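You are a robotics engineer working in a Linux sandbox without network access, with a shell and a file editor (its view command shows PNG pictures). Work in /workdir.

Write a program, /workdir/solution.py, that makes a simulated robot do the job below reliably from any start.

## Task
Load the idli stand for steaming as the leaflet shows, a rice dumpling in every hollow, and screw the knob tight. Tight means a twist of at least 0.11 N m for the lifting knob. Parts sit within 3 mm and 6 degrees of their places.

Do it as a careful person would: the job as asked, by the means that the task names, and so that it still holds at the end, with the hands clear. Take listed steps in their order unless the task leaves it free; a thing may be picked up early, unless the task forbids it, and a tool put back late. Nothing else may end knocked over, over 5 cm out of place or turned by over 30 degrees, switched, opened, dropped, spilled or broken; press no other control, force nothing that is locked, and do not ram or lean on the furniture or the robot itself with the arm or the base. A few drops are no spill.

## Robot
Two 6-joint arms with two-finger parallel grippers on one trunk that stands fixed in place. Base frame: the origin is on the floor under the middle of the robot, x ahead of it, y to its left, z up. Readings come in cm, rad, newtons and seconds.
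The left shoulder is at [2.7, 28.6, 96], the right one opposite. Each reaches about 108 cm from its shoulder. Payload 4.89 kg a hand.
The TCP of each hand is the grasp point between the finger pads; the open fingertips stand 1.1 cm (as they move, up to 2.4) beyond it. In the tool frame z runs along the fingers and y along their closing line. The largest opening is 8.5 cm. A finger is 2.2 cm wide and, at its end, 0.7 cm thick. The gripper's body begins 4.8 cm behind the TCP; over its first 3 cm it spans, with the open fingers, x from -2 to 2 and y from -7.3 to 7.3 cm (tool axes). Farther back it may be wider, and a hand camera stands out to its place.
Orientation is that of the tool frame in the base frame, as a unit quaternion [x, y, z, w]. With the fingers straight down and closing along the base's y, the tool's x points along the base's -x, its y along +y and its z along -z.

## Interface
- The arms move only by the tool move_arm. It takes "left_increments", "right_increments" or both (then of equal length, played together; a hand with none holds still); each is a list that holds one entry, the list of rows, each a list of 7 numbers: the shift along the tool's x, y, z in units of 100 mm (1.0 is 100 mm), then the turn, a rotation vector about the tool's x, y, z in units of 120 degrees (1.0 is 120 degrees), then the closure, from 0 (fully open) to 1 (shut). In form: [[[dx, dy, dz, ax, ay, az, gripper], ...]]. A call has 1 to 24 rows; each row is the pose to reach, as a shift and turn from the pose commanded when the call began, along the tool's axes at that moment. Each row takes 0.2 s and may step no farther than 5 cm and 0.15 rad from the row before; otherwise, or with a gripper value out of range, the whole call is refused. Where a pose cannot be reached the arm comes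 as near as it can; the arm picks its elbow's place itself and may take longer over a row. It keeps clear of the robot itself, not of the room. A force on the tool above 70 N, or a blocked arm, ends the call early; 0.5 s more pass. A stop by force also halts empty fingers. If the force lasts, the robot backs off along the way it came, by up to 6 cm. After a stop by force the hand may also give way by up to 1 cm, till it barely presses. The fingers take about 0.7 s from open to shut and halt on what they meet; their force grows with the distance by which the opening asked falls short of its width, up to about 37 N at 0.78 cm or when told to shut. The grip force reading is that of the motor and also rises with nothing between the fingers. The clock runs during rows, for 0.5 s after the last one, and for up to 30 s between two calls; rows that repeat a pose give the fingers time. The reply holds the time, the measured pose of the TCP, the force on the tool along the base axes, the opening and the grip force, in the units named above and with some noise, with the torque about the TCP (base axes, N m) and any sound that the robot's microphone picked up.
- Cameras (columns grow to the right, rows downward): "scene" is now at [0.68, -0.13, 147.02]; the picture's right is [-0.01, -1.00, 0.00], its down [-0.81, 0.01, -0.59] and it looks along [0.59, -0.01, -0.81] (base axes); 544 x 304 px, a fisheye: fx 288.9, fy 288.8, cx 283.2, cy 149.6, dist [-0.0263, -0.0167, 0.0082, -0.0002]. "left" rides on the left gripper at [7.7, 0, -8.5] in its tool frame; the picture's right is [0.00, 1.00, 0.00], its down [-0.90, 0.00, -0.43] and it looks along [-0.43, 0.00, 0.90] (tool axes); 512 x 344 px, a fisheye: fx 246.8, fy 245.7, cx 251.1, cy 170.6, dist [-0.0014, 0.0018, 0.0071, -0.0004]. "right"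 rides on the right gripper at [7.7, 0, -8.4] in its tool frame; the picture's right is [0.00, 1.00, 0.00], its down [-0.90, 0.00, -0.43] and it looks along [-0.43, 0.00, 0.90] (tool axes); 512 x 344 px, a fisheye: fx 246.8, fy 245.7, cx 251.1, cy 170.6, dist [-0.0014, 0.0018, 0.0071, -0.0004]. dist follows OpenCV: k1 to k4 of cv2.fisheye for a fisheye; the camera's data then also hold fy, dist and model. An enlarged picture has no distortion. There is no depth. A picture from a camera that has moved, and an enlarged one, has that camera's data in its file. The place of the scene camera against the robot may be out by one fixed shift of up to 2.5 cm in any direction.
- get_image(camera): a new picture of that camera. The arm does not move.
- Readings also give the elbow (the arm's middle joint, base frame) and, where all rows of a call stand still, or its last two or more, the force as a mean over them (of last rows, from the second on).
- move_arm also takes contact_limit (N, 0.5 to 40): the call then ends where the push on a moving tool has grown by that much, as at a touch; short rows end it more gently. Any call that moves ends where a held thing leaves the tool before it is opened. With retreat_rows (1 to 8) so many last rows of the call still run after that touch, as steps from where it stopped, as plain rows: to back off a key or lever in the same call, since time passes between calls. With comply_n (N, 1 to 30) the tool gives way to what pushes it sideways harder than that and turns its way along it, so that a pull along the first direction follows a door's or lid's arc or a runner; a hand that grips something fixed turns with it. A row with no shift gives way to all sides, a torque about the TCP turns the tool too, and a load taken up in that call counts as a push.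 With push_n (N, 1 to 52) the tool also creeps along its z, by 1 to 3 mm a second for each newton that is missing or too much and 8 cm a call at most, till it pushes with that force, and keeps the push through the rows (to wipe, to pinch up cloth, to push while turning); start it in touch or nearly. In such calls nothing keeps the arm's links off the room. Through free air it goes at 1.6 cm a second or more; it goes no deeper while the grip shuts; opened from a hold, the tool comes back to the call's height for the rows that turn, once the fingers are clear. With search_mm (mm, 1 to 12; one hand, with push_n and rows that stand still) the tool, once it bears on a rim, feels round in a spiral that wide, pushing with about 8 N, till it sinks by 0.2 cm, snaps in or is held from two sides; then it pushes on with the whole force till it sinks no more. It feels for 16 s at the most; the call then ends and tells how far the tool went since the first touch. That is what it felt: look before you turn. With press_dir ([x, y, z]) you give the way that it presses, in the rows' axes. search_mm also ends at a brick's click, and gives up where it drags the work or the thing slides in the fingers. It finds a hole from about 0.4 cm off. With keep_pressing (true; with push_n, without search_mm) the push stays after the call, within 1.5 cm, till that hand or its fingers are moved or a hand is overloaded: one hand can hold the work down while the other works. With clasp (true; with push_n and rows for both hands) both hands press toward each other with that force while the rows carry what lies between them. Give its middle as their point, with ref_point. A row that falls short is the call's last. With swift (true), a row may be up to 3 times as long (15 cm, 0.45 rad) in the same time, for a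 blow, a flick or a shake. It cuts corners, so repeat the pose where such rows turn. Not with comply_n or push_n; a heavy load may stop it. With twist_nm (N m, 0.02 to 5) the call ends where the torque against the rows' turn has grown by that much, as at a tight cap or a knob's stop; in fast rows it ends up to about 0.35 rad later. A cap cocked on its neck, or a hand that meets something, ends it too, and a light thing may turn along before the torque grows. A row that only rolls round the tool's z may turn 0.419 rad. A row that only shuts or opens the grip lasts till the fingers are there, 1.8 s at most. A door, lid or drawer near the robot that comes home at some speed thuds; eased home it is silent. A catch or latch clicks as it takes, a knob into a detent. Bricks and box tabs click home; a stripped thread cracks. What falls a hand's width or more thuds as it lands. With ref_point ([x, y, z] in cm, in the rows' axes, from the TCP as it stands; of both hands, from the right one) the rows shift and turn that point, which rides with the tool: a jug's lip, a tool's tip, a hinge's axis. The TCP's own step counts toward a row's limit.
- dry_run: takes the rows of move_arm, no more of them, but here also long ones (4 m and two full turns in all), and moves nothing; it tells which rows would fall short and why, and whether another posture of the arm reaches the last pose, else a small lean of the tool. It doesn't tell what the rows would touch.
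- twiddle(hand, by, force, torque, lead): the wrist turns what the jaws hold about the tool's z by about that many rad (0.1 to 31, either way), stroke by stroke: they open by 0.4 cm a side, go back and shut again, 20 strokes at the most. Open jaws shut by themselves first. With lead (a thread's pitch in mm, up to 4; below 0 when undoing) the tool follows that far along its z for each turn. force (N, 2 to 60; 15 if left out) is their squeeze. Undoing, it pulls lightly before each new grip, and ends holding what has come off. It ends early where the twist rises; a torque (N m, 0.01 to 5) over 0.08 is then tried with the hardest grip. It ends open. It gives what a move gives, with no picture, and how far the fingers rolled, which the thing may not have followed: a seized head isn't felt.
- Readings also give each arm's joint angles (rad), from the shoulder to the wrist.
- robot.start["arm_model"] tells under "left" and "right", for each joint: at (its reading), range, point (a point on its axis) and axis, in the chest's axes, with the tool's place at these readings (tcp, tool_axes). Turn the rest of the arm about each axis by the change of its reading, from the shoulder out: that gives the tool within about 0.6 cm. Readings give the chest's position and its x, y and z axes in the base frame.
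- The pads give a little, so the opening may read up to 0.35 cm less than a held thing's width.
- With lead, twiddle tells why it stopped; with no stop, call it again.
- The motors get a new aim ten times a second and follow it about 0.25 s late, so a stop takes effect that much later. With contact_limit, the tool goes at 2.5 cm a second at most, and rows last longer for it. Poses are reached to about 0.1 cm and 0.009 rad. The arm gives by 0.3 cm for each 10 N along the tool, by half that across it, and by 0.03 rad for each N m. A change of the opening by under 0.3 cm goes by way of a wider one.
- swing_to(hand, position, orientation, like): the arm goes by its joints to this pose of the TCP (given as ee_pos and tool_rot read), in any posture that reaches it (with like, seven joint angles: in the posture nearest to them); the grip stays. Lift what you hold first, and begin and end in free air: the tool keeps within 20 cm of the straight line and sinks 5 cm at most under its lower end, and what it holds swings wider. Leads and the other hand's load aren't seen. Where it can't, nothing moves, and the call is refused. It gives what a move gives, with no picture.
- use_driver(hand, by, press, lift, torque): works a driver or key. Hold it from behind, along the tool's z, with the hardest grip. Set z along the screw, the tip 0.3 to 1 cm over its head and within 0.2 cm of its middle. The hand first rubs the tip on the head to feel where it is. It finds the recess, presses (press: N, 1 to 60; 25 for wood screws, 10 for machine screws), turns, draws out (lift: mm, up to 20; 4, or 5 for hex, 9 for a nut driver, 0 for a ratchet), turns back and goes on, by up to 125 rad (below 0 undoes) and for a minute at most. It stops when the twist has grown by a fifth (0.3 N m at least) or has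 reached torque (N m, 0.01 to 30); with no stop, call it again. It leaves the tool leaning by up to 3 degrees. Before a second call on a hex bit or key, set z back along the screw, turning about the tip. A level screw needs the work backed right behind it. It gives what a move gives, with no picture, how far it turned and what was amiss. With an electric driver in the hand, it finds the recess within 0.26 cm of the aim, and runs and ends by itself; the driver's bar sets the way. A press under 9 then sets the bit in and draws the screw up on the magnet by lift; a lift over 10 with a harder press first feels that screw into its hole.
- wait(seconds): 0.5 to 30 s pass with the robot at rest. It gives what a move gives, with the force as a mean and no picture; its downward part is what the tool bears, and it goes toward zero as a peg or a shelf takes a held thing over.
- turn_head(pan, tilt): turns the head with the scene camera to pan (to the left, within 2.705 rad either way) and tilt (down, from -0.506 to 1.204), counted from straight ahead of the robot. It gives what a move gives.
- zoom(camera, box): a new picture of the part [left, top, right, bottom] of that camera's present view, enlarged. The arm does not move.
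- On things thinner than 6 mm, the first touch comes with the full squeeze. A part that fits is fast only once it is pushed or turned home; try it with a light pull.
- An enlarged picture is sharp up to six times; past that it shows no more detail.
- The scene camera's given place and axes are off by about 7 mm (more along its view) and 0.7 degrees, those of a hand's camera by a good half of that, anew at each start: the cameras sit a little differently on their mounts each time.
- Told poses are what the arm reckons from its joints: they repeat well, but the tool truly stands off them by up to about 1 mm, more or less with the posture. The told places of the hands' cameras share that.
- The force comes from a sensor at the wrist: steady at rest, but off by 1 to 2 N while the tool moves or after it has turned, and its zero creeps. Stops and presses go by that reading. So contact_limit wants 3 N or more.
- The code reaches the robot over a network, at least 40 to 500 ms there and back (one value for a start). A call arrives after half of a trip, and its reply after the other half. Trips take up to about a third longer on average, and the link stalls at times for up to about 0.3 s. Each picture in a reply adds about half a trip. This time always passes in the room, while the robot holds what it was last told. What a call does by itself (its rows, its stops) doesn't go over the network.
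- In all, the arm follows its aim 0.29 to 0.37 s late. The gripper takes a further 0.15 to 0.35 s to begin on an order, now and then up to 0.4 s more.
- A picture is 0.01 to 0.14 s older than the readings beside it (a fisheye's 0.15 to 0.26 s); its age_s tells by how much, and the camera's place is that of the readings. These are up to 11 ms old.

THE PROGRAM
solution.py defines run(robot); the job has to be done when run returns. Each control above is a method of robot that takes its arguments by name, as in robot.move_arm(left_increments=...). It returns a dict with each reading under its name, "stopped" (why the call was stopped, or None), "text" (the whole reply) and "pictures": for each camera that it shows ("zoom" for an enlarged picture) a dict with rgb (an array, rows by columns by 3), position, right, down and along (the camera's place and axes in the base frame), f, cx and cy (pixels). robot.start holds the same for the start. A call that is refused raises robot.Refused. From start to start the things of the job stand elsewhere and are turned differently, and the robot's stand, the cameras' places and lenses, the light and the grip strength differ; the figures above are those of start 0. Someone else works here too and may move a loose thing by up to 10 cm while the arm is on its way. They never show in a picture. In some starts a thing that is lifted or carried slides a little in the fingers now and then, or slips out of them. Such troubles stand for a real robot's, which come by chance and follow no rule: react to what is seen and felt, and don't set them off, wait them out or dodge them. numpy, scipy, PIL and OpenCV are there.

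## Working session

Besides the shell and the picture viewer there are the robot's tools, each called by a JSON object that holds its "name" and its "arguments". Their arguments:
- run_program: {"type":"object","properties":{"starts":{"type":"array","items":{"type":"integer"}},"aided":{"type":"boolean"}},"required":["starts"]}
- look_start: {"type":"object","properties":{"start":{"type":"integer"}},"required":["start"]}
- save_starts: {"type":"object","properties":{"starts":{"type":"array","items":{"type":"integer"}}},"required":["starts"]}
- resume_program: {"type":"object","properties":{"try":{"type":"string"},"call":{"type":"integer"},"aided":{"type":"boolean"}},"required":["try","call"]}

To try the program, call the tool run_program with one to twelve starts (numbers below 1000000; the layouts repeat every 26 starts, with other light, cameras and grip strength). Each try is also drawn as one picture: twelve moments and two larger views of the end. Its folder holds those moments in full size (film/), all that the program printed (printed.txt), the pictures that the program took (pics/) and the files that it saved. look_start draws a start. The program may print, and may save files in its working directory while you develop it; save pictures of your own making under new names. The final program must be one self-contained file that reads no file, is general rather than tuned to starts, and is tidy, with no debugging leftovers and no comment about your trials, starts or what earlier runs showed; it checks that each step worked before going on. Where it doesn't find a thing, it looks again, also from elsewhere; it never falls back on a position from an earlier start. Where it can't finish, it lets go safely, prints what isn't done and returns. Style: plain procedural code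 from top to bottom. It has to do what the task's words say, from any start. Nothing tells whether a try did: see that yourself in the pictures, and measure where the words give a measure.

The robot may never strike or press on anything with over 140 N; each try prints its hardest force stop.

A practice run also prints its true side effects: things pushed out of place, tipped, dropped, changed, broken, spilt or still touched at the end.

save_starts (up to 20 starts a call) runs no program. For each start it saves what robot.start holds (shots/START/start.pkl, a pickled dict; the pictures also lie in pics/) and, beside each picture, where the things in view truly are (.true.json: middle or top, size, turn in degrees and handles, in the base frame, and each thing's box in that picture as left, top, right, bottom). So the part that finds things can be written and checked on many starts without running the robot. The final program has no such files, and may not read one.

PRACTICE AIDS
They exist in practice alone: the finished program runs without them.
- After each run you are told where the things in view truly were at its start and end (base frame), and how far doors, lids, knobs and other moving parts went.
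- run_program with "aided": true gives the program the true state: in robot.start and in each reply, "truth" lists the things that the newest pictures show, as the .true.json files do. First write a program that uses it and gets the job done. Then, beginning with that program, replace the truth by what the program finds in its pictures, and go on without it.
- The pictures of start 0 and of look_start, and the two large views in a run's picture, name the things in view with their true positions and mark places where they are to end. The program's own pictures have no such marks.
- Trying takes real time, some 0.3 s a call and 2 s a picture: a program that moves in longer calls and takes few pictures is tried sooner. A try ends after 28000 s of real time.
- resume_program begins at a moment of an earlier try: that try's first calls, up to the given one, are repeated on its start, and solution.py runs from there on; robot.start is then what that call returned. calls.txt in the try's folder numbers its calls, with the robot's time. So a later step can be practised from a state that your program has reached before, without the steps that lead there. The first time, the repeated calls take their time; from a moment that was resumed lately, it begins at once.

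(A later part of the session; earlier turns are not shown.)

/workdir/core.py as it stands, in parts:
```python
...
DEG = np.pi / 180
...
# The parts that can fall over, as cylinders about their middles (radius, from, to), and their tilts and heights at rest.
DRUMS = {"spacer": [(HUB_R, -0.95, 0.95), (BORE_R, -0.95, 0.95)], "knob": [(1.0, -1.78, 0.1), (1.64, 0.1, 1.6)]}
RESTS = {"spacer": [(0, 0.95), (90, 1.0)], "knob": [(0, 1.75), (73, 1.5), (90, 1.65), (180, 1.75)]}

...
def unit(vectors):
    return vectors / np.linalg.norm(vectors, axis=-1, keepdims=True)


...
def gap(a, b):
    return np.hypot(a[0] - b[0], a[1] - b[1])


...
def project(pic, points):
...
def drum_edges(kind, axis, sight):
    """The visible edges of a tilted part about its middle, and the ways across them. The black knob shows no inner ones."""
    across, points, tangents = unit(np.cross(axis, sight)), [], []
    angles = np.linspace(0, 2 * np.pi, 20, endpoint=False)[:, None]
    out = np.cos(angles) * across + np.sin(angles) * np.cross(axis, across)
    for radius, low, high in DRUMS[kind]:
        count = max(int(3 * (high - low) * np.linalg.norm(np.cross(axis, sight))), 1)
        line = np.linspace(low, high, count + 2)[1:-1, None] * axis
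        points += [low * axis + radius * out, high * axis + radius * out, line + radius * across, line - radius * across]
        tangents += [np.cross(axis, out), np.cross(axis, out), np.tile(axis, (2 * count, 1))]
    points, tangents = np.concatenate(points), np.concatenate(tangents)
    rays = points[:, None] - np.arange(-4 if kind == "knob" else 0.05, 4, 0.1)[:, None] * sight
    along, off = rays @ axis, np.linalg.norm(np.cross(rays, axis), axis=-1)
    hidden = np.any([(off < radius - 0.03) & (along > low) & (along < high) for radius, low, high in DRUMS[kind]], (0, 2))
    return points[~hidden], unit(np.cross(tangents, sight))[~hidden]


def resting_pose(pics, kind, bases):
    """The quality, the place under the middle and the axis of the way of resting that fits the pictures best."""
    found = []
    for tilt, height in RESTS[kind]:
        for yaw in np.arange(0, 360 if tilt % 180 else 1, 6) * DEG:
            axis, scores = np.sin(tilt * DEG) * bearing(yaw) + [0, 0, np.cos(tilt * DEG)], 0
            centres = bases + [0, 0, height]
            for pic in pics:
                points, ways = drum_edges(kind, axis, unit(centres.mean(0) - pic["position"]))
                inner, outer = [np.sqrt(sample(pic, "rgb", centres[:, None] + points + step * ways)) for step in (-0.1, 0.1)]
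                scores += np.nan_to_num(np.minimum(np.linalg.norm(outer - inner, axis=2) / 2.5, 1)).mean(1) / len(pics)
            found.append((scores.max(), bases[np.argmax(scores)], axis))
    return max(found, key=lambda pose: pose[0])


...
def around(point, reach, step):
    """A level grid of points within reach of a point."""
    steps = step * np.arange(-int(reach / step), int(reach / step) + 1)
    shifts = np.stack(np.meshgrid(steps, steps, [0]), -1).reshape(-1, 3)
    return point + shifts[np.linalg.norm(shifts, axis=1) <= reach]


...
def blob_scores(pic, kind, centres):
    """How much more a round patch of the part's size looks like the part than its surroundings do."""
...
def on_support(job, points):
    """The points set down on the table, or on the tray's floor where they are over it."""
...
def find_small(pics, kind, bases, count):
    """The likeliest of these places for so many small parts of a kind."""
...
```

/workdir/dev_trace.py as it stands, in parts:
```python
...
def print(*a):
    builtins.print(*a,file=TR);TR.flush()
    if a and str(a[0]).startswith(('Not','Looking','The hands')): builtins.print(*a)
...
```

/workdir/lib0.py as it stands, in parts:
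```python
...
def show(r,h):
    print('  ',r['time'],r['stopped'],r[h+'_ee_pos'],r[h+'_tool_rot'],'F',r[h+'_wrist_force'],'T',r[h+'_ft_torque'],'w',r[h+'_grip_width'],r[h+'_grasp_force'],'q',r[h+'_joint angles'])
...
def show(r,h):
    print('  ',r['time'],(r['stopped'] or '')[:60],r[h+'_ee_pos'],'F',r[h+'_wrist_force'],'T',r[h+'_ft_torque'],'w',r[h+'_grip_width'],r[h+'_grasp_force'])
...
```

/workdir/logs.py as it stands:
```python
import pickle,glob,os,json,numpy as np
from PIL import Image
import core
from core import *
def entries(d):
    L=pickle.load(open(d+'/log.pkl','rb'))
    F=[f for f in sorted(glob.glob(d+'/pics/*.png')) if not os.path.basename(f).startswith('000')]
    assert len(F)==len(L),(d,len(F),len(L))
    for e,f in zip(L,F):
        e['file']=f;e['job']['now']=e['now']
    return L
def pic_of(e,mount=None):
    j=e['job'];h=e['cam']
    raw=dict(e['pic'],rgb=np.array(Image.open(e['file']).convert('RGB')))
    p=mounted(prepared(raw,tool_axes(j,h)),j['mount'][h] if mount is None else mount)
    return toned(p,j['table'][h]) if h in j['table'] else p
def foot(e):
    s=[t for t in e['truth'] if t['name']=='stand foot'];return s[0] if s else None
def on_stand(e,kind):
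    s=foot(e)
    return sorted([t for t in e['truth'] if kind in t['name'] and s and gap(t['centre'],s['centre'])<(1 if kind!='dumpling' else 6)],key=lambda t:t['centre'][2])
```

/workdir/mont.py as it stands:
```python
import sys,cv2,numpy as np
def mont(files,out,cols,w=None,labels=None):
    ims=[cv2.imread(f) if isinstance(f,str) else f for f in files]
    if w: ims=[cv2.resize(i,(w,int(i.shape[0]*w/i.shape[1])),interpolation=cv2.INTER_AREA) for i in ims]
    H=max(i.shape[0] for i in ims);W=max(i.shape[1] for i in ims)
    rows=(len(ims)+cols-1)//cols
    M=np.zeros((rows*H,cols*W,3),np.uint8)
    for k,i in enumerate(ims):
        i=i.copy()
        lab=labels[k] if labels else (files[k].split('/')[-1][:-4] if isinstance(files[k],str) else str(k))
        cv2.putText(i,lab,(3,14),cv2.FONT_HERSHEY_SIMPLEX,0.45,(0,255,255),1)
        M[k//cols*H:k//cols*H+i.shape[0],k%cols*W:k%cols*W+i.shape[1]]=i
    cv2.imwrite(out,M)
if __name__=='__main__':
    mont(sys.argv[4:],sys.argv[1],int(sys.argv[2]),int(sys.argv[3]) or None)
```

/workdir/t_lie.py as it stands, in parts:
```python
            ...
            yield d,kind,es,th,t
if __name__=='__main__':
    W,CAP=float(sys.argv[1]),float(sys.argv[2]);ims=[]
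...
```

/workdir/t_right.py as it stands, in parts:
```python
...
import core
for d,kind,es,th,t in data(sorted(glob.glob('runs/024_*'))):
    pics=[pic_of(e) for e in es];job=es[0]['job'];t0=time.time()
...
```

```bash
cd /workdir; for s in 6 7 8 9; do echo == $s; grep -h "ROUND\|TRUE\|ERR\|plan_right\|Error\| lower\|take_hold\|False\|send.*short" runs/025_start$s/trace.txt | sed 's/^ *[0-9.]* #/#/' | cut -c1-130; done
```

```text
== 6
ROUND knob drop
#47 take_hold right knob [83.0 -54.8 77.76 h-27 l15] -> None
   TRUE ([82.6, -24.5, 75.7], 90, 176.0) est [ 82.75 -24.4   74.  ] [0.1  0.99 0.  ]
   plan_righting 2.77 right [82.9 -22.9 76.67 h84 l-40] [72.3 -35.5 76.92 h-15 l50]
   plan_righting -2.83 left [81.4 -24.3 76.71 h-6 l35] [65.0 -9.0 76.50 h-30 l0]
#83 take_hold right knob [82.9 -22.9 76.67 h84 l-40] -> None
#86 lower [72.3 -35.5 76.92 h-15 l50] 3 -> 0.93
   TRUE ([73.3, -35.7, 76.1], 0, 20.0) est [ 73.4  -35.75  74.4 ] [0. 0. 1.]
ROUND spacer drop
#103 take_hold right spacer [92.2 -2.6 76.84 h33 l27] -> None
   TRUE ([86.5, -49.4, 75.0], 90, 101.0) est [ 86.65 -49.4   74.  ] [0.98 0.21 0.  ]
   plan_righting 1.71 right [86.6 -49.4 76.50 h-78 l0] [65.0 -8.0 76.50 h15 l0]
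   plan_righting -45.82 left [88.2 -49.1 76.60 h12 l-45] [63.6 -8.2 76.60 h-30 l45]
#139 take_hold right spacer [86.6 -49.4 76.50 h-78 l0] -> None
#142 lower [65.0 -8.0 76.50 h15 l0] 3 -> -0.01
   TRUE ([65.0, -8.0, 75.0], 90, -165.0) est [65.15 -7.85 74.  ] [-0.21  0.98  0.  ]
   plan_righting 2.80 right [64.8 -6.3 76.60 h102 l-45] [63.6 -61.2 76.60 h-30 l45]
   plan_righting 2.76 left [64.8 -6.3 76.60 h-78 l45] [66.6 0.4 76.60 h15 l-45]
#158 take_hold right spacer [64.8 -6.3 76.60 h102 l-45] -> None
#162 lower [63.6 -61.2 76.60 h-30 l45] 3 -> 0.15
   TRUE ([65.0, -62.0, 74.9], 0, 82.0) est [ 65.15 -61.9   74.  ] [0. 0. 1.]
   TRUE ([74.7, -15.9, 74.9], 0, 91.0) est [ 74.85 -15.85  74.  ] [0. 0. 1.]
ROUND knob flip
   TRUE ([73.3, -35.7, 76.1], 0, 20.0) est [ 73.45 -35.7   74.4 ] [0. 0. 1.]
   plan_righting 1.47 right [71.7 -35.5 76.92 h-6 l50] [75.4 -36.4 77.07 h-15 l-40]
   plan_righting 1.37 left [72.2 -34.6 77.00 h-42 l45] [66.6 0.4 76.60 h15 l-45]
#196 take_hold right knob [71.7 -35.5 76.92 h-6 l50] -> None
#199 lower [75.4 -36.4 77.07 h-15 l-40] 3 -> 0.72
   TRUE ([74.6, -36.4, 76.1], 90, 75.0) est [ 74.65 -36.4   74.4 ] [ 0.98 -0.21  0.  ]
   plan_righting 2.96 right [72.9 -36.0 76.92 h-12 l50] [75.4 -36.4 77.07 h-15 l-40]
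   plan_righting -45.88 left [72.9 -36.0 76.92 h-12 l50] [66.4 0.4 76.67 h15 l-40]
#215 take_hold right knob [72.9 -36.0 76.92 h-12 l50] -> None
#218 lower [75.4 -36.4 77.07 h-15 l-40] 3 -> 0.84
   TRUE ([74.6, -36.1, 76.1], 180, 131.0) est [ 74.8  -36.15  74.4 ] [ 0.  0. -1.]
   TRUE ([74.6, -36.1, 76.1], 180, 131.0) est [ 74.65 -36.05  74.4 ] [ 0.  0. -1.]
   plan_righting 1.46 right [76.1 -36.2 77.07 h-6 l-40] [72.3 -35.5 76.92 h-15 l50]
   plan_righting 1.36 left [73.4 -35.0 77.00 h-42 l45] [66.6 0.4 76.60 h15 l-45]
#261 take_hold right knob [76.1 -36.2 77.07 h-6 l-40] -> None
#264 lower [72.3 -35.5 76.92 h-15 l50] 3 -> 0.70
   TRUE ([73.2, -35.4, 76.1], 90, 75.0) est [ 73.45 -35.4   74.4 ] [ 0.95 -0.31  0.  ]
   plan_righting 2.95 right [75.0 -35.9 77.00 h-18 l-45] [63.4 -8.4 76.60 h15 l45]
   plan_righting 1.48 left [72.0 -34.9 77.07 h-18 l40] [63.7 -8.3 76.67 h-30 l40]
#280 take_hold right knob [75.0 -35.9 77.00 h-18 l-45] -> None
#283 lower [63.4 -8.4 76.60 h15 l45] 3 -> 1.00
   TRUE ([64.2, -8.2, 75.7], 0, 47.0) est [64.35 -8.15 74.  ] [0. 0. 1.]
ROUND spacer drop
#300 take_hold right spacer [74.5 -15.9 76.84 h10 l27] -> None
   TRUE ([65.0, -62.0, 74.9], 0, 82.0) est [ 65.1 -61.9  74. ] [0. 0. 1.]
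   TRUE ([75.9, -36.9, 75.4], 90, 61.0) est [ 76.05 -36.9   74.4 ] [ 0.87 -0.5   0.  ]
   plan_righting 2.91 right [77.3 -37.6 77.07 h-30 l-40] [72.3 -35.5 76.92 h-15 l50]
   plan_righting 2.78 left [74.6 -36.1 77.00 h-30 l45] [66.6 1.4 76.60 h15 l-45]
#345 take_hold right spacer [77.3 -37.6 77.07 h-30 l-40] -> None
#348 lower [72.3 -35.5 76.92 h-15 l50] 3 -> 0.05
   TRUE ([73.9, -36.0, 75.3], 0, 7.0) est [ 74.1 -36.   74.4] [0. 0. 1.]
== 7
ROUND knob drop
ERR the fingers did not get hold of the knob
ROUND spacer drop
#74 take_hold right spacer [70.7 -9.9 76.84 h16 l27] -> None
   TRUE ([71.9, -9.7, 75.0], 90, 98.0) est [71.7  -9.75 74.  ] [-0.99 -0.1   0.  ]
   plan_righting 2.97 right [70.1 -9.9 76.60 h6 l45] [66.6 -19.6 76.60 h15 l-45]
   plan_righting 2.69 left [70.1 -9.9 76.60 h6 l45] [66.2 -18.9 76.60 h45 l-45]
#110 take_hold right spacer [70.1 -9.9 76.60 h6 l45] -> None
#113 lower [66.6 -19.6 76.60 h15 l-45] 3 -> 0.12
   TRUE ([65.0, -20.1, 74.9], 0, 172.0) est [ 64.9 -20.1  74. ] [0. 0. 1.]
   TRUE ([73.4, -59.3, 74.9], 0, -70.0) est [ 73.35 -59.25  74.  ] [0. 0. 1.]
ROUND knob flip
   TRUE ([110.2, -53.0, 75.7], 0, -57.0) est [110.15 -52.95  74.  ] [0. 0. 1.]
   plan_righting 1.39 right [108.6 -52.6 76.60 h-12 l45] [76.4 -44.8 77.00 h-30 l-45]
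   plan_righting -47.18 left [111.5 -53.9 76.60 h-36 l-45] [73.6 -12.2 76.60 h-30 l45]
#147 take_hold right knob [108.6 -52.6 76.60 h-12 l45] -> None
#150 lower [76.4 -44.8 77.00 h-30 l-45] 3 -> 0.70
   TRUE ([75.8, -44.1, 76.1], 90, -120.0) est [ 75.75 -44.05  74.4 ] [ 0.87 -0.5   0.  ]
   plan_righting 2.93 right [74.2 -43.2 76.92 h-30 l50] [76.4 -44.4 77.07 h-15 l-40]
   plan_righting -45.88 left [74.2 -43.2 76.92 h-30 l50] [66.4 -5.6 76.67 h15 l-40]
#166 take_hold right knob [74.2 -43.2 76.92 h-30 l50] -> None
#169 lower [76.4 -44.4 77.07 h-15 l-40] 3 -> 0.83
   TRUE ([75.5, -44.1, 76.1], 180, -140.0) est [ 75.55 -44.15  74.4 ] [ 0.  0. -1.]
   TRUE ([75.5, -44.1, 76.1], 180, -140.0) est [88.25 25.45 74.  ] [0. 1. 0.]
   plan_righting -45.93 right [88.2 23.7 76.52 h90 l50] [74.4 -17.4 76.67 h-15 l-40]
   plan_righting -6.43 left [88.2 24.0 76.67 h-90 l-40] [73.5 -12.1 76.52 h-30 l50]
   TRUE ([75.5, -44.1, 76.1], 180, -140.0) est [ 75.55 -44.    74.4 ] [ 0.  0. -1.]
   plan_righting 1.47 right [73.8 -43.6 76.92 h-12 l50] [76.4 -44.4 77.07 h-15 l-40]
   plan_righting -47.18 left [76.8 -45.1 77.00 h-42 l-45] [73.6 -12.2 76.60 h-30 l45]
#223 take_hold right knob [73.8 -43.6 76.92 h-12 l50] -> None
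#226 lower [76.4 -44.4 77.07 h-15 l-40] 3 -> 0.80
   TRUE ([75.6, -44.3, 76.1], 90, -105.0) est [ 75.55 -44.3   74.4 ] [-0.98  0.21  0.  ]
   plan_righting 2.97 right [73.8 -43.9 76.92 h-12 l50] [76.4 -44.4 77.07 h-15 l-40]
   plan_righting -45.93 left [73.8 -43.9 76.92 h-12 l50] [66.4 -5.6 76.67 h15 l-40]
#242 take_hold right knob [73.8 -43.9 76.92 h-12 l50] -> None
#245 lower [76.4 -44.4 77.07 h-15 l-40] 3 -> 0.87
   TRUE ([75.5, -44.3, 76.1], 0, -70.0) est [ 75.35 -44.15  74.4 ] [0. 0. 1.]
   TRUE ([75.5, -44.3, 76.1], 0, -70.0) est [89.  24.8 74. ] [0.94 0.2  0.29]
   plan_righting -45.76 right [90.3 25.1 76.71 h12 l-35] [63.7 -65.3 76.67 h-30 l40]
   plan_righting -7.24 left [88.0 24.6 76.75 h12 l25] [64.7 -5.8 76.66 h-30 l10]
ROUND spacer drop
#273 take_hold right spacer [64.6 -20.1 76.84 h8 l27] -> None
   TRUE ([73.4, -59.3, 74.9], 0, -70.0) est [ 73.35 -59.3   74.  ] [0. 0. 1.]
   TRUE ([71.2, -18.2, 74.9], 180, -114.0) est [ 71.15 -18.25  74.  ] [0. 0. 1.]
== 8
ROUND knob drop
#47 take_hold right knob [106.8 -44.3 77.55 h-9 l38] -> None
   TRUE ([74.8, -9.0, 75.7], 180, 73.0) est [74.15 -9.15 74.  ] [ 0.  0. -1.]
   plan_righting 1.46 right [72.6 -9.7 76.60 h18 l45] [66.6 -8.6 76.60 h15 l-45]
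   plan_righting 1.34 left [72.7 -8.3 76.60 h-30 l45] [66.4 -7.2 76.60 h30 l-45]
#83 take_hold right knob [72.6 -9.7 76.60 h18 l45] -> None
#86 lower [66.6 -8.6 76.60 h15 l-45] 3 -> 1.32
   TRUE ([65.7, -8.8, 75.7], 90, 105.0) est [65.65 -8.7  74.  ] [-0.95 -0.31  0.  ]
   plan_righting 2.97 right [64.1 -9.2 76.60 h18 l45] [66.6 -8.6 76.60 h15 l-45]
   plan_righting 2.71 left [64.1 -9.2 76.60 h18 l45] [66.4 -7.2 76.60 h30 l-45]
#102 take_hold right knob [64.1 -9.2 76.60 h18 l45] -> None
#105 lower [66.6 -8.6 76.60 h15 l-45] 3 -> 0.80
   TRUE ([65.6, -8.9, 75.7], 0, 139.0) est [65.45 -8.75 74.  ] [0. 0. 1.]
ROUND spacer drop
#122 take_hold right spacer [69.2 -17.5 76.84 h10 l27] -> None
   TRUE ([85.6, -13.9, 75.0], 90, 7.0) est [ 85.5 -13.8  74. ] [-0.1   0.99  0.  ]
   plan_righting 2.54 right [85.7 -15.6 76.52 h-84 l-50] [72.6 -41.6 77.07 h-15 l40]
   plan_righting 1.15 left [83.9 -14.0 76.60 h6 l45] [75.8 -8.9 76.59 h-30 l5]
#159 take_hold right spacer [85.7 -15.6 76.52 h-84 l-50] -> None
#162 lower [72.6 -41.6 77.07 h-15 l40] 3 -> -0.13
   TRUE ([74.1, -42.1, 75.3], 0, 7.0) est [ 73.95 -42.    74.4 ] [0. 0. 1.]
   TRUE ([75.3, -27.8, 74.9], 0, -113.0) est [ 75.2  -27.75  74.  ] [0. 0. 1.]
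ROUND knob flip
   TRUE ([65.6, -8.9, 75.7], 0, 139.0) est [65.55 -8.75 74.  ] [0. 0. 1.]
   plan_righting 1.50 right [64.0 -9.3 76.60 h18 l45] [66.6 -16.6 76.60 h15 l-45]
   plan_righting 1.34 left [64.1 -7.9 76.60 h-30 l45] [66.4 -7.2 76.60 h30 l-45]
#196 take_hold right knob [64.0 -9.3 76.60 h18 l45] -> None
#199 lower [66.6 -16.6 76.60 h15 l-45] 3 -> 0.71
   TRUE ([65.7, -16.9, 75.7], 90, 105.0) est [ 65.65 -16.85  74.  ] [0.95 0.31 0.  ]
   plan_righting 2.98 right [64.1 -17.4 76.60 h18 l45] [66.6 -16.6 76.60 h15 l-45]
   plan_righting 2.70 left [64.1 -17.4 76.60 h18 l45] [66.4 -7.2 76.60 h30 l-45]
#215 take_hold right knob [64.1 -17.4 76.60 h18 l45] -> None
#218 lower [66.6 -16.6 76.60 h15 l-45] 3 -> 0.78
   TRUE ([65.5, -16.8, 75.7], 180, 71.0) est [ 65.3 -16.8  74. ] [ 0.  0. -1.]
   TRUE ([65.5, -16.8, 75.7], 180, 71.0) est [ 64.9  -17.15  74.  ] [ 0.  0. -1.]
   plan_righting 1.50 right [66.5 -16.8 76.60 h12 l-45] [63.4 -8.4 76.60 h15 l45]
   plan_righting 1.34 left [63.6 -16.2 76.60 h-36 l45] [66.4 -7.2 76.60 h30 l-45]
#261 take_hold right knob [66.5 -16.8 76.60 h12 l-45] -> None
#264 lower [63.4 -8.4 76.60 h15 l45] 3 -> 0.07
   TRUE ([64.5, -8.2, 75.7], 90, 105.0) est [64.3 -8.  74. ] [0.98 0.21 0.  ]
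   plan_righting 2.96 right [65.9 -7.7 76.60 h12 l-45] [63.4 -8.4 76.60 h15 l45]
   plan_righting 2.73 left [65.7 -7.7 76.67 h12 l-40] [63.5 -7.1 76.52 h-30 l50]
#280 take_hold right knob [65.9 -7.7 76.60 h12 l-45] -> None
#283 lower [63.4 -8.4 76.60 h15 l45] 3 -> 0.65
   TRUE ([64.4, -8.2, 75.7], 0, 137.0) est [64.2 -8.1 74. ] [0. 0. 1.]
ROUND spacer drop
#300 take_hold right spacer [74.9 -27.8 76.84 h1 l27] -> None
   TRUE ([73.1, -6.7, 75.0], 90, -11.0) est [73.05 -6.6  74.  ] [0.21 0.98 0.  ]
   plan_righting 2.81 right [72.7 -8.2 76.60 h78 l45] [69.6 -16.6 76.60 h15 l-45]
   plan_righting 2.74 left [73.4 -5.0 76.60 h78 l-45] [72.6 -9.2 76.60 h-30 l45]
#336 take_hold right spacer [72.7 -8.2 76.60 h78 l45] -> None
#339 lower [69.6 -16.6 76.60 h15 l-45] 3 -> -0.03
   TRUE ([68.0, -17.0, 74.9], 0, -97.0) est [ 68. -17.  74.] [0. 0. 1.]
   TRUE ([74.1, -42.1, 75.3], 0, 7.0) est [ 73.95 -41.95  74.4 ] [0. 0. 1.]
== 9
ROUND knob drop
#47 take_hold right knob [96.0 -6.6 77.71 h14 l22] -> None
   TRUE ([81.0, -41.4, 76.1], 180, -163.0) est [ 80.5  -41.65  74.4 ] [ 0.  0. -1.]
   plan_righting 1.31 right [81.2 -40.2 77.00 h66 l-45] [63.6 -61.2 76.60 h-30 l45]
   plan_righting -47.18 left [81.7 -42.7 77.00 h-42 l-45] [63.4 11.4 76.60 h-15 l45]
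#83 take_hold right knob [81.2 -40.2 77.00 h66 l-45] -> None
#86 lower [63.6 -61.2 76.60 h-30 l45] 3 -> 0.26
   TRUE ([64.4, -61.9, 75.7], 90, 60.0) est [ 64.4 -61.9  74. ] [ 0.87 -0.5   0.  ]
   plan_righting 1.66 right [63.3 -61.2 76.71 h-30 l35] [63.9 -61.3 76.71 h-30 l35]
   plan_righting -45.74 left [65.8 -62.7 76.60 h-30 l-45] [63.4 11.4 76.60 h-15 l45]
#102 take_hold right knob [63.3 -61.2 76.71 h-30 l35] -> None
#105 lower [63.9 -61.3 76.71 h-30 l35] 3 -> 0.04
   TRUE ([65.0, -62.0, 75.7], 90, 60.0) est [ 64.9 -62.   74. ] [ 0.87 -0.5   0.  ]
   plan_righting 1.67 right [63.8 -61.3 76.71 h-30 l35] [63.9 -61.3 76.71 h-30 l35]
   plan_righting -45.74 left [66.3 -62.8 76.60 h-30 l-45] [63.4 11.4 76.60 h-15 l45]
#121 take_hold right knob [63.8 -61.3 76.71 h-30 l35] -> None
#123 lower [63.9 -61.3 76.71 h-30 l35] 3 -> 0.03
   TRUE ([65.1, -62.1, 75.7], 90, 60.0) est [ 65.15 -62.15  74.  ] [ 0.87 -0.5   0.  ]
   plan_righting 1.60 right [63.9 -61.4 76.67 h-30 l40] [63.7 -61.3 76.67 h-30 l40]
   plan_righting -45.74 left [66.6 -63.0 76.60 h-30 l-45] [63.4 11.4 76.60 h-15 l45]
#139 take_hold right knob [63.9 -61.4 76.67 h-30 l40] -> None
#141 lower [63.7 -61.3 76.67 h-30 l40] 3 -> 0.02
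ROUND spacer drop
#149 take_hold right spacer [94.7 -35.2 76.84 h-4 l27] -> None
   TRUE ([88.9, -48.2, 75.0], 90, -162.0) est [ 88.8  -48.15  74.  ] [-0.31  0.95  0.  ]
   plan_righting 1.87 right [88.4 -47.1 76.74 h-72 l30] [63.3 -13.0 76.30 h150 l-60]
   plan_righting -45.76 left [89.3 -49.7 76.60 h-72 l-45] [63.4 11.4 76.60 h-15 l45]
#185 take_hold right spacer [88.4 -47.1 76.74 h-72 l30] -> None
#189 lower [63.3 -13.0 76.30 h150 l-60] 3 -> -0.14
   TRUE ([64.9, -14.0, 74.9], 180, 127.0) est [ 64.8 -14.   74. ] [0. 0. 1.]
   TRUE ([95.4, -43.3, 74.9], 0, -131.0) est [ 95.4  -43.25  74.  ] [0. 0. 1.]
ROUND knob flip
   TRUE ([65.0, -62.0, 75.7], 90, 60.0) est [ 65.  -62.1  74. ] [ 0.87 -0.5   0.  ]
   plan_righting 2.89 right [63.6 -61.3 76.60 h-30 l45] [79.2 -37.1 77.00 h-45 l-45]
   plan_righting -45.76 left [63.5 -61.2 76.52 h-30 l50] [66.4 10.6 76.67 h-15 l-40]
#224 take_hold right knob [63.6 -61.3 76.60 h-30 l45] -> None
#227 lower [79.2 -37.1 77.00 h-45 l-45] 3 -> 0.66
   TRUE ([78.4, -36.5, 76.1], 180, 79.0) est [ 77.85 -36.9   74.4 ] [ 0.  0. -1.]
   TRUE ([78.4, -36.5, 76.1], 180, 79.0) est [ 77.8  -36.95  74.4 ] [ 0.  0. -1.]
   plan_righting 1.40 right [76.0 -36.8 76.92 h-6 l50] [79.0 -37.0 77.07 h-45 l-40]
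   plan_righting 1.33 left [77.1 -35.3 76.92 h-66 l50] [66.4 10.6 76.67 h-15 l-40]
#270 take_hold right knob [76.0 -36.8 76.92 h-6 l50] -> None
#273 lower [79.0 -37.0 77.07 h-45 l-40] 3 -> 1.51
   TRUE ([78.6, -36.4, 76.1], 90, 45.0) est [ 78.6  -36.35  74.4 ] [-0.74  0.67  0.  ]
   plan_righting 2.79 right [77.4 -35.3 77.00 h-42 l45] [79.2 -37.1 77.00 h-45 l-45]
   plan_righting 2.74 left [77.4 -35.3 77.00 h-42 l45] [66.6 -0.6 76.60 h15 l-45]
#289 take_hold right knob [77.4 -35.3 77.00 h-42 l45] -> None
#292 lower [79.2 -37.1 77.00 h-45 l-45] 3 -> 0.84
   TRUE ([78.4, -36.4, 76.1], 0, 57.0) est [ 78.35 -36.5   74.4 ] [0. 0. 1.]
ROUND spacer drop
#309 take_hold right spacer [64.6 -14.1 76.84 h14 l27] -> None
   TRUE ([74.6, -16.3, 75.0], 90, -146.0) est [ 74.55 -16.35  74.  ] [-0.5   0.87  0.  ]
   plan_righting 2.54 right [75.5 -18.0 76.42 h-60 l-55] [63.9 -61.3 76.71 h-30 l35]
   plan_righting -3.38 left [74.4 -16.2 76.59 h-60 l5] [64.8 -1.9 76.59 h-30 l5]
#346 take_hold right spacer [75.5 -18.0 76.42 h-60 l-55] -> None
#349 lower [63.9 -61.3 76.71 h-30 l35] 3 -> 0.06
   TRUE ([65.2, -62.2, 74.9], 180, -143.0) est [ 65.25 -62.1   74.  ] [0. 0. 1.]
   TRUE ([95.4, -43.3, 74.9], 0, -131.0) est [ 95.45 -43.25  74.  ] [0. 0. 1.]
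```

```bash
cd /workdir; grep -n -B12 "^ERR" runs/025_start7/trace.txt | cut -c1-170; grep -h resting_pose runs/025_start*/trace.txt | awk '{print $4,$6}' | sort | tr '\n' ' '; python3 - <<'EOF'
from logs import *
from mont import mont
ims=[]
def add(d,lo,hi):
    L=[e for e in entries(d) if lo<=e['n']<=hi and e['tag']=='examine' and e['pic'].get('dist') is None]
    pics=[pic_of(e) for e in L];job=L[0]['job']
    c=L[0]['pic'];
    return L,pics,job
for d,n in (('runs/025_start8',80),('runs/025_start9',80),('runs/025_start7',210)):
    L=[e for e in entries(d) if e['n']<=n and e['tag']=='examine' and e['pic'].get('dist') is None][-3:]
    if '7' in d[-1]: L=[e for e in entries(d) if e['cam']=='left' and e['tag']=='examine' and e['pic'].get('dist') is None][:3]
    pics=[pic_of(e) for e in L];job=L[0]['job']
    th=[t for t in job['things'] if t['kind']=='knob'][-1];print([ (t['kind'],t['base'].round(1),t['doubt']) for t in job['things'] if t['kind'] in('knob','plate')])
    f=find_small(pics,'knob',on_support(job,around(th['base'],2.5,.25)),1)
    q,b,ax=resting_pose(pics,'knob',on_support(job,around(f[0],1.6,.15)));print(q,b,ax,[np.round(blob_scores(p,'knob',f[0][None]+[0,0,2.3]),2) for p in pics])
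    for pic in pics:
        im=pic['rgb'][...,::-1].astype(np.uint8).copy();c=b+[0,0,1.75]
        for u,v in project(pic,c+drum_edges('knob',ax,unit(c-pic['position']))[0]): cv2.circle(im,(int(u),int(v)),3,(0,255,0),-1)
        ims.append(im)
mont(ims,'/tmp/show.png',6,300)
EOF
```

```text
3-  23.1 #13 find_round foot [87.4 -9.2 74. ] 11 -> [88.12 -9.66 74.  ] (yaw 0.0 tilt 0.0) 0.86
4-  28.1 #15 find_round foot [87.4 -9.2 74. ] 11 -> [87.71 -9.48 74.  ] (yaw 0.0 tilt 0.0) 0.70
5-  28.1 #15 fit_mount [87.4 -9.2 74. ] -> [-0.03  0.19 -0.21  0.   -0.01  0.  ] [88.06 -9.38 74.  ] 0.77
6-  60.0 #32 take_stock  -> None
7-  66.2 #34 find_round foot [88.06 -9.38 74.  ] 11 -> [88.07 -9.28 74.  ] (yaw 0.0 tilt 0.0) 0.80
8-  70.4 #36 find_round foot [88.06 -9.38 74.  ] 11 -> [88.08 -9.38 74.  ] (yaw 0.0 tilt 0.0) 0.77
9-  74.2 #38 find_round foot [88.06 -9.38 74.  ] 11 -> [88.1  -9.45 74.  ] (yaw 0.0 tilt 0.0) 0.78
10-  78.5 #40 find_round foot [88.06 -9.38 74.  ] 11 -> [87.76 -9.34 74.  ] (yaw 0.0 tilt 0.0) 0.65
11-  78.5 #40 fit_mount [88.06 -9.38 74.  ] -> [ 0.47 -0.3  -1.29 -0.01 -0.   -0.  ] [88.13 -9.34 74.  ] 0.76
12-ROUND knob drop
13-  78.5 #40 choose knob [88.13 -9.34 84.  ] None -> [105.6 -49.1 77.64 h-12 l30] [87.5 -9.5 87.64 h13 l30] right [106.2 -49.2  74. ]
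14-  90.7 #44 measure q0.67 [106.09 -49.23  74.  ] -> True
15:ERR the fingers did not get hold of the knob
knob -54.6 knob -9.5 knob -9.5 knob -9.75 knob 22.55 knob 22.6 knob 63.8 knob 63.8 knob 64.3 knob 64.3 knob 64.3 knob 64.4 knob 64.55 knob 64.9 knob 65.25 knob 65.3 knob 72.8 knob 73. knob 73.3 knob 73.9 knob 74.05 knob 74.05 knob 74.45 knob 74.8 knob 74.8 knob 74.8 knob 75.05 knob 75.3 knob 77.5 knob 77.55 knob 77.55 knob 78.05 knob 80.2 knob 81.7 spacer -8.1 spacer -9.5 spacer 64.05 spacer 64.3 spacer 64.55 spacer 64.65 spacer 64.8 spacer 67.55 spacer 70.4 spacer 71.25 spacer 72.75 spacer 72.75 spacer 73.35 spacer 73.8 spacer 73.8 spacer 73.95 spacer 74.25 spacer 74.6 spacer 75.45 spacer 85.05 spacer 86.2 spacer 88.35 spacer 94.7 spacer 94.95 [('plate', array([71.1,  6.6, 74. ]), 0.0), ('plate', array([89.7, 16.9, 74. ]), 0.0), ('plate', array([70.8, 26.5, 74. ]), 0.0), ('knob', array([74.4, -7.5, 74. ]), 0.0)]
0.65502036 [74.15 -9.15 74.  ] [ 1.2246468e-16  0.0000000e+00 -1.0000000e+00] [array([0.31], dtype=float32), array([0.39], dtype=float32), array([0.18], dtype=float32)]
[('plate', array([95. , 35.3, 74. ]), 0.0), ('plate', array([74.9,  7.4, 74. ]), 0.0), ('plate', array([97.2,  8.9, 74. ]), 0.0), ('knob', array([ 80.4, -41.1,  74.4]), 0.0)]
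0.6670116 [ 80.5  -41.65  74.4 ] [ 1.2246468e-16  0.0000000e+00 -1.0000000e+00] [array([0.74], dtype=float32), array([0.87], dtype=float32), array([0.65], dtype=float32)]
[('plate', array([94.3, 27.3, 74. ]), 0.0), ('plate', array([67., 33., 74.]), 0.0), ('plate', array([71.2,  5.2, 74. ]), 0.0), ('knob', array([ 75.6, -44.2,  74.4]), np.float64(0.0)), ('knob', array([86.4, 26.1, 74. ]), np.float64(0.5))]
0.53735334 [88.25 25.45 74.  ] [6.123234e-17 1.000000e+00 6.123234e-17] [array([0.08], dtype=float32), array([0.3], dtype=float32), array([0.17], dtype=float32)]
```

View /tmp/show.png

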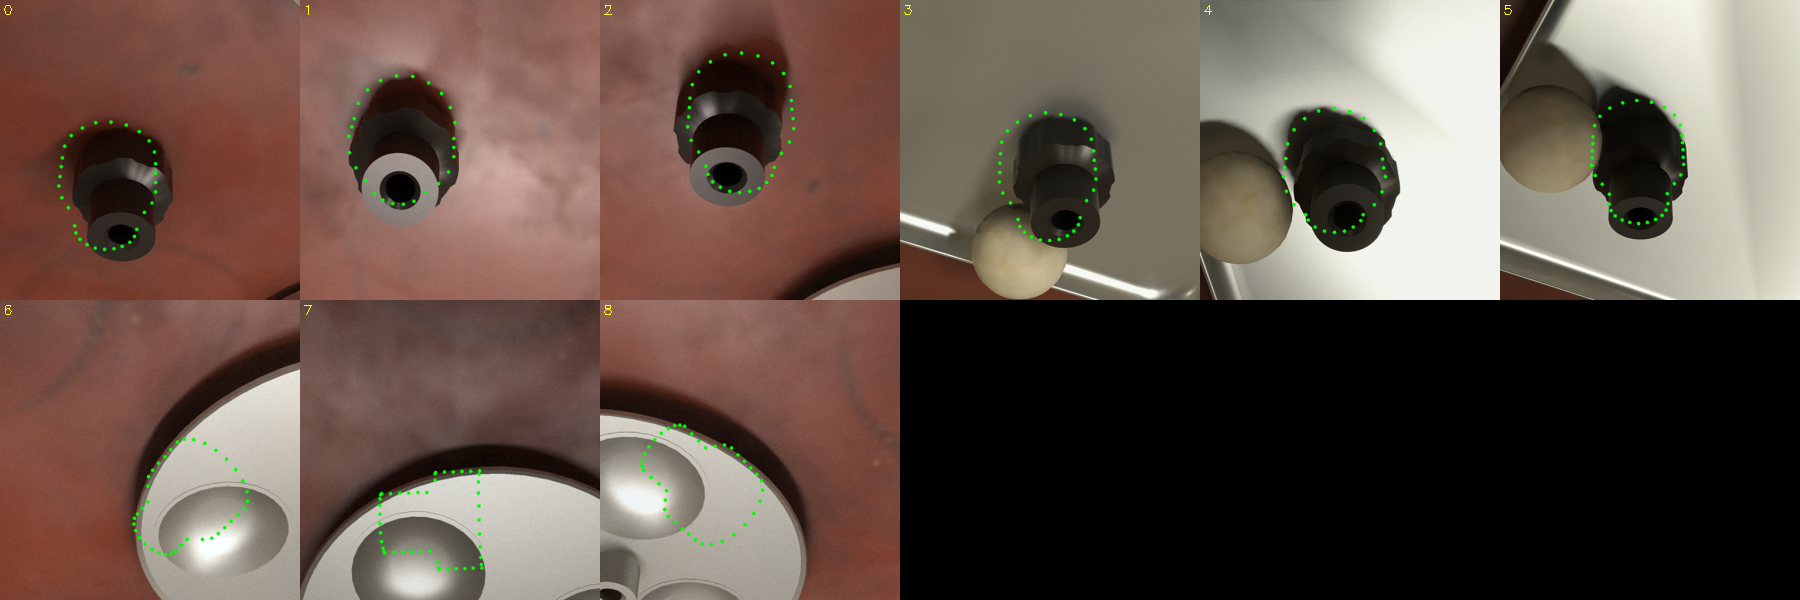

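```bash
cd /workdir && cat > t_lie3.py <<'EOF'
import sys
from logs import *
import core
def sets():
    for d in sorted(glob.glob('runs/024_*')+glob.glob('runs/025_*')):
        Z=[e for e in entries(d) if e['tag'] in('zoomed','examine') and e['pic'].get('dist') is None]
        for i in range(0,len(Z),3):
            es=Z[i:i+3];pics=[pic_of(e) for e in es]
            A=sum(np.eye(3)-np.outer(p['axes'][:,2],p['axes'][:,2]) for p in pics);b=sum((np.eye(3)-np.outer(p['axes'][:,2],p['axes'][:,2]))@p['position'] for p in pics)
            p=pics[1];dv=p['axes']@np.array([*((np.array([256,256])-p['centre'])/p['focal']),1]);at=p['position']+dv*(75.2-p['position'][2])/dv[2]
            T=[t for e in es for t in e['truth'] if 'knob' in t['name'] or 'spacer' in t['name']]
            t=min(T,key=lambda t:gap(t['centre'],at))
            if gap(t['centre'],at)>3 or 'knob' not in t['name']: continue
            for p in pics:
                for k in list(p):
                    if k not in('rgb','position','axes','dist','focal','centre'): del p[k]
                p['rgb']=cv2.resize(p['rgb'],(256,256),interpolation=cv2.INTER_AREA);p['focal']=p['focal']/2;p['centre']=(p['centre']+.5)/2-.5
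            yield d,pics,es[0]['job'],t
D=list(sets());print(len(D))
src=open('core.py').read()
def variant(name,*subs):
    s=src
    for a,b in subs:
        assert a in s,a;s=s.replace(a,b)
    s=s.replace('return max(found, key=lambda pose: pose[0])','return sorted(found,key=lambda p:-p[0])').replace('else 1, 6) * DEG','else 1, 12) * DEG')
    g={};exec(s,g);R=[]
    for d,pics,job,t in D:
        r=g['resting_pose'](pics,'knob',on_support(job,around(np.array(t['centre'],float),1.2,.15)))
        b=[x for x in r if abs(np.degrees(np.arccos(x[2][2]))-t['tilt'])<20][0];o=[x for x in r if x[2]@b[2]<.8][0]
        R.append((t['tilt'],b[0],b[0]/o[0],gap(b[1],t['centre'])))
    R=np.array(R);print(name)
    for k,m in (('up',R[:,0]<10),('side',abs(R[:,0]-85)<20),('down',R[:,0]>170)):
        print('   ',k,m.sum(),'q',np.sort(R[m,1])[:2].round(2),'ratio',np.sort(R[m,2])[:3].round(2),'err',np.sort(R[m,3])[-3:].round(2),flush=True)
if __name__=='__main__':
    variant('now')
    variant('inner',('-4 if kind == "knob" else 0.05','0.05'))
    variant('inner+bore',('-4 if kind == "knob" else 0.05','0.05'),('(1.64, 0.1, 1.6)]','(1.64, 0.1, 1.6), (0.42, -1.78, 0)]'))
    variant('neck1.1',('-4 if kind == "knob" else 0.05','0.05'),('[(1.0, -1.78, 0.1), (1.64, 0.1, 1.6)]','[(1.05, -1.8, 0.1), (1.66, 0.15, 1.45), (0.42, -1.8, 0)]'),('(180, 1.75)','(180, 1.85)'))
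EOF
python3 t_lie3.py
```

```text
48
now
    up 19 q [0.75 0.76] ratio [1.33 1.33 1.38] err [0.21 0.21 0.3 ]
    side 17 q [0.62 0.63] ratio [1.   1.11 1.12] err [0.21 0.34 0.45]
    down 12 q [0.61 0.62] ratio [1.05 1.07 1.12] err [0.6  0.62 0.67]
inner
    up 19 q [0.66 0.7 ] ratio [1.39 1.39 1.4 ] err [0.21 0.21 0.3 ]
    side 17 q [0.55 0.55] ratio [1.09 1.12 1.16] err [0.21 0.34 0.34]
    down 12 q [0.56 0.57] ratio [0.94 1.13 1.15] err [0.15 0.21 0.21]
inner+bore
    up 19 q [0.66 0.7 ] ratio [1.24 1.31 1.33] err [0.21 0.21 0.3 ]
    side 17 q [0.55 0.57] ratio [1.09 1.1  1.14] err [0.21 0.34 0.34]
    down 12 q [0.64 0.65] ratio [1.07 1.21 1.25] err [0.15 0.21 0.21]
neck1.1
    up 19 q [0.63 0.68] ratio [1.21 1.29 1.3 ] err [0.21 0.34 0.34]
    side 17 q [0.55 0.59] ratio [1.07 1.08 1.13] err [0.21 0.3  0.3 ]
    down 12 q [0.73 0.73] ratio [1.2  1.39 1.41] err [0.15 0.21 0.21]
```

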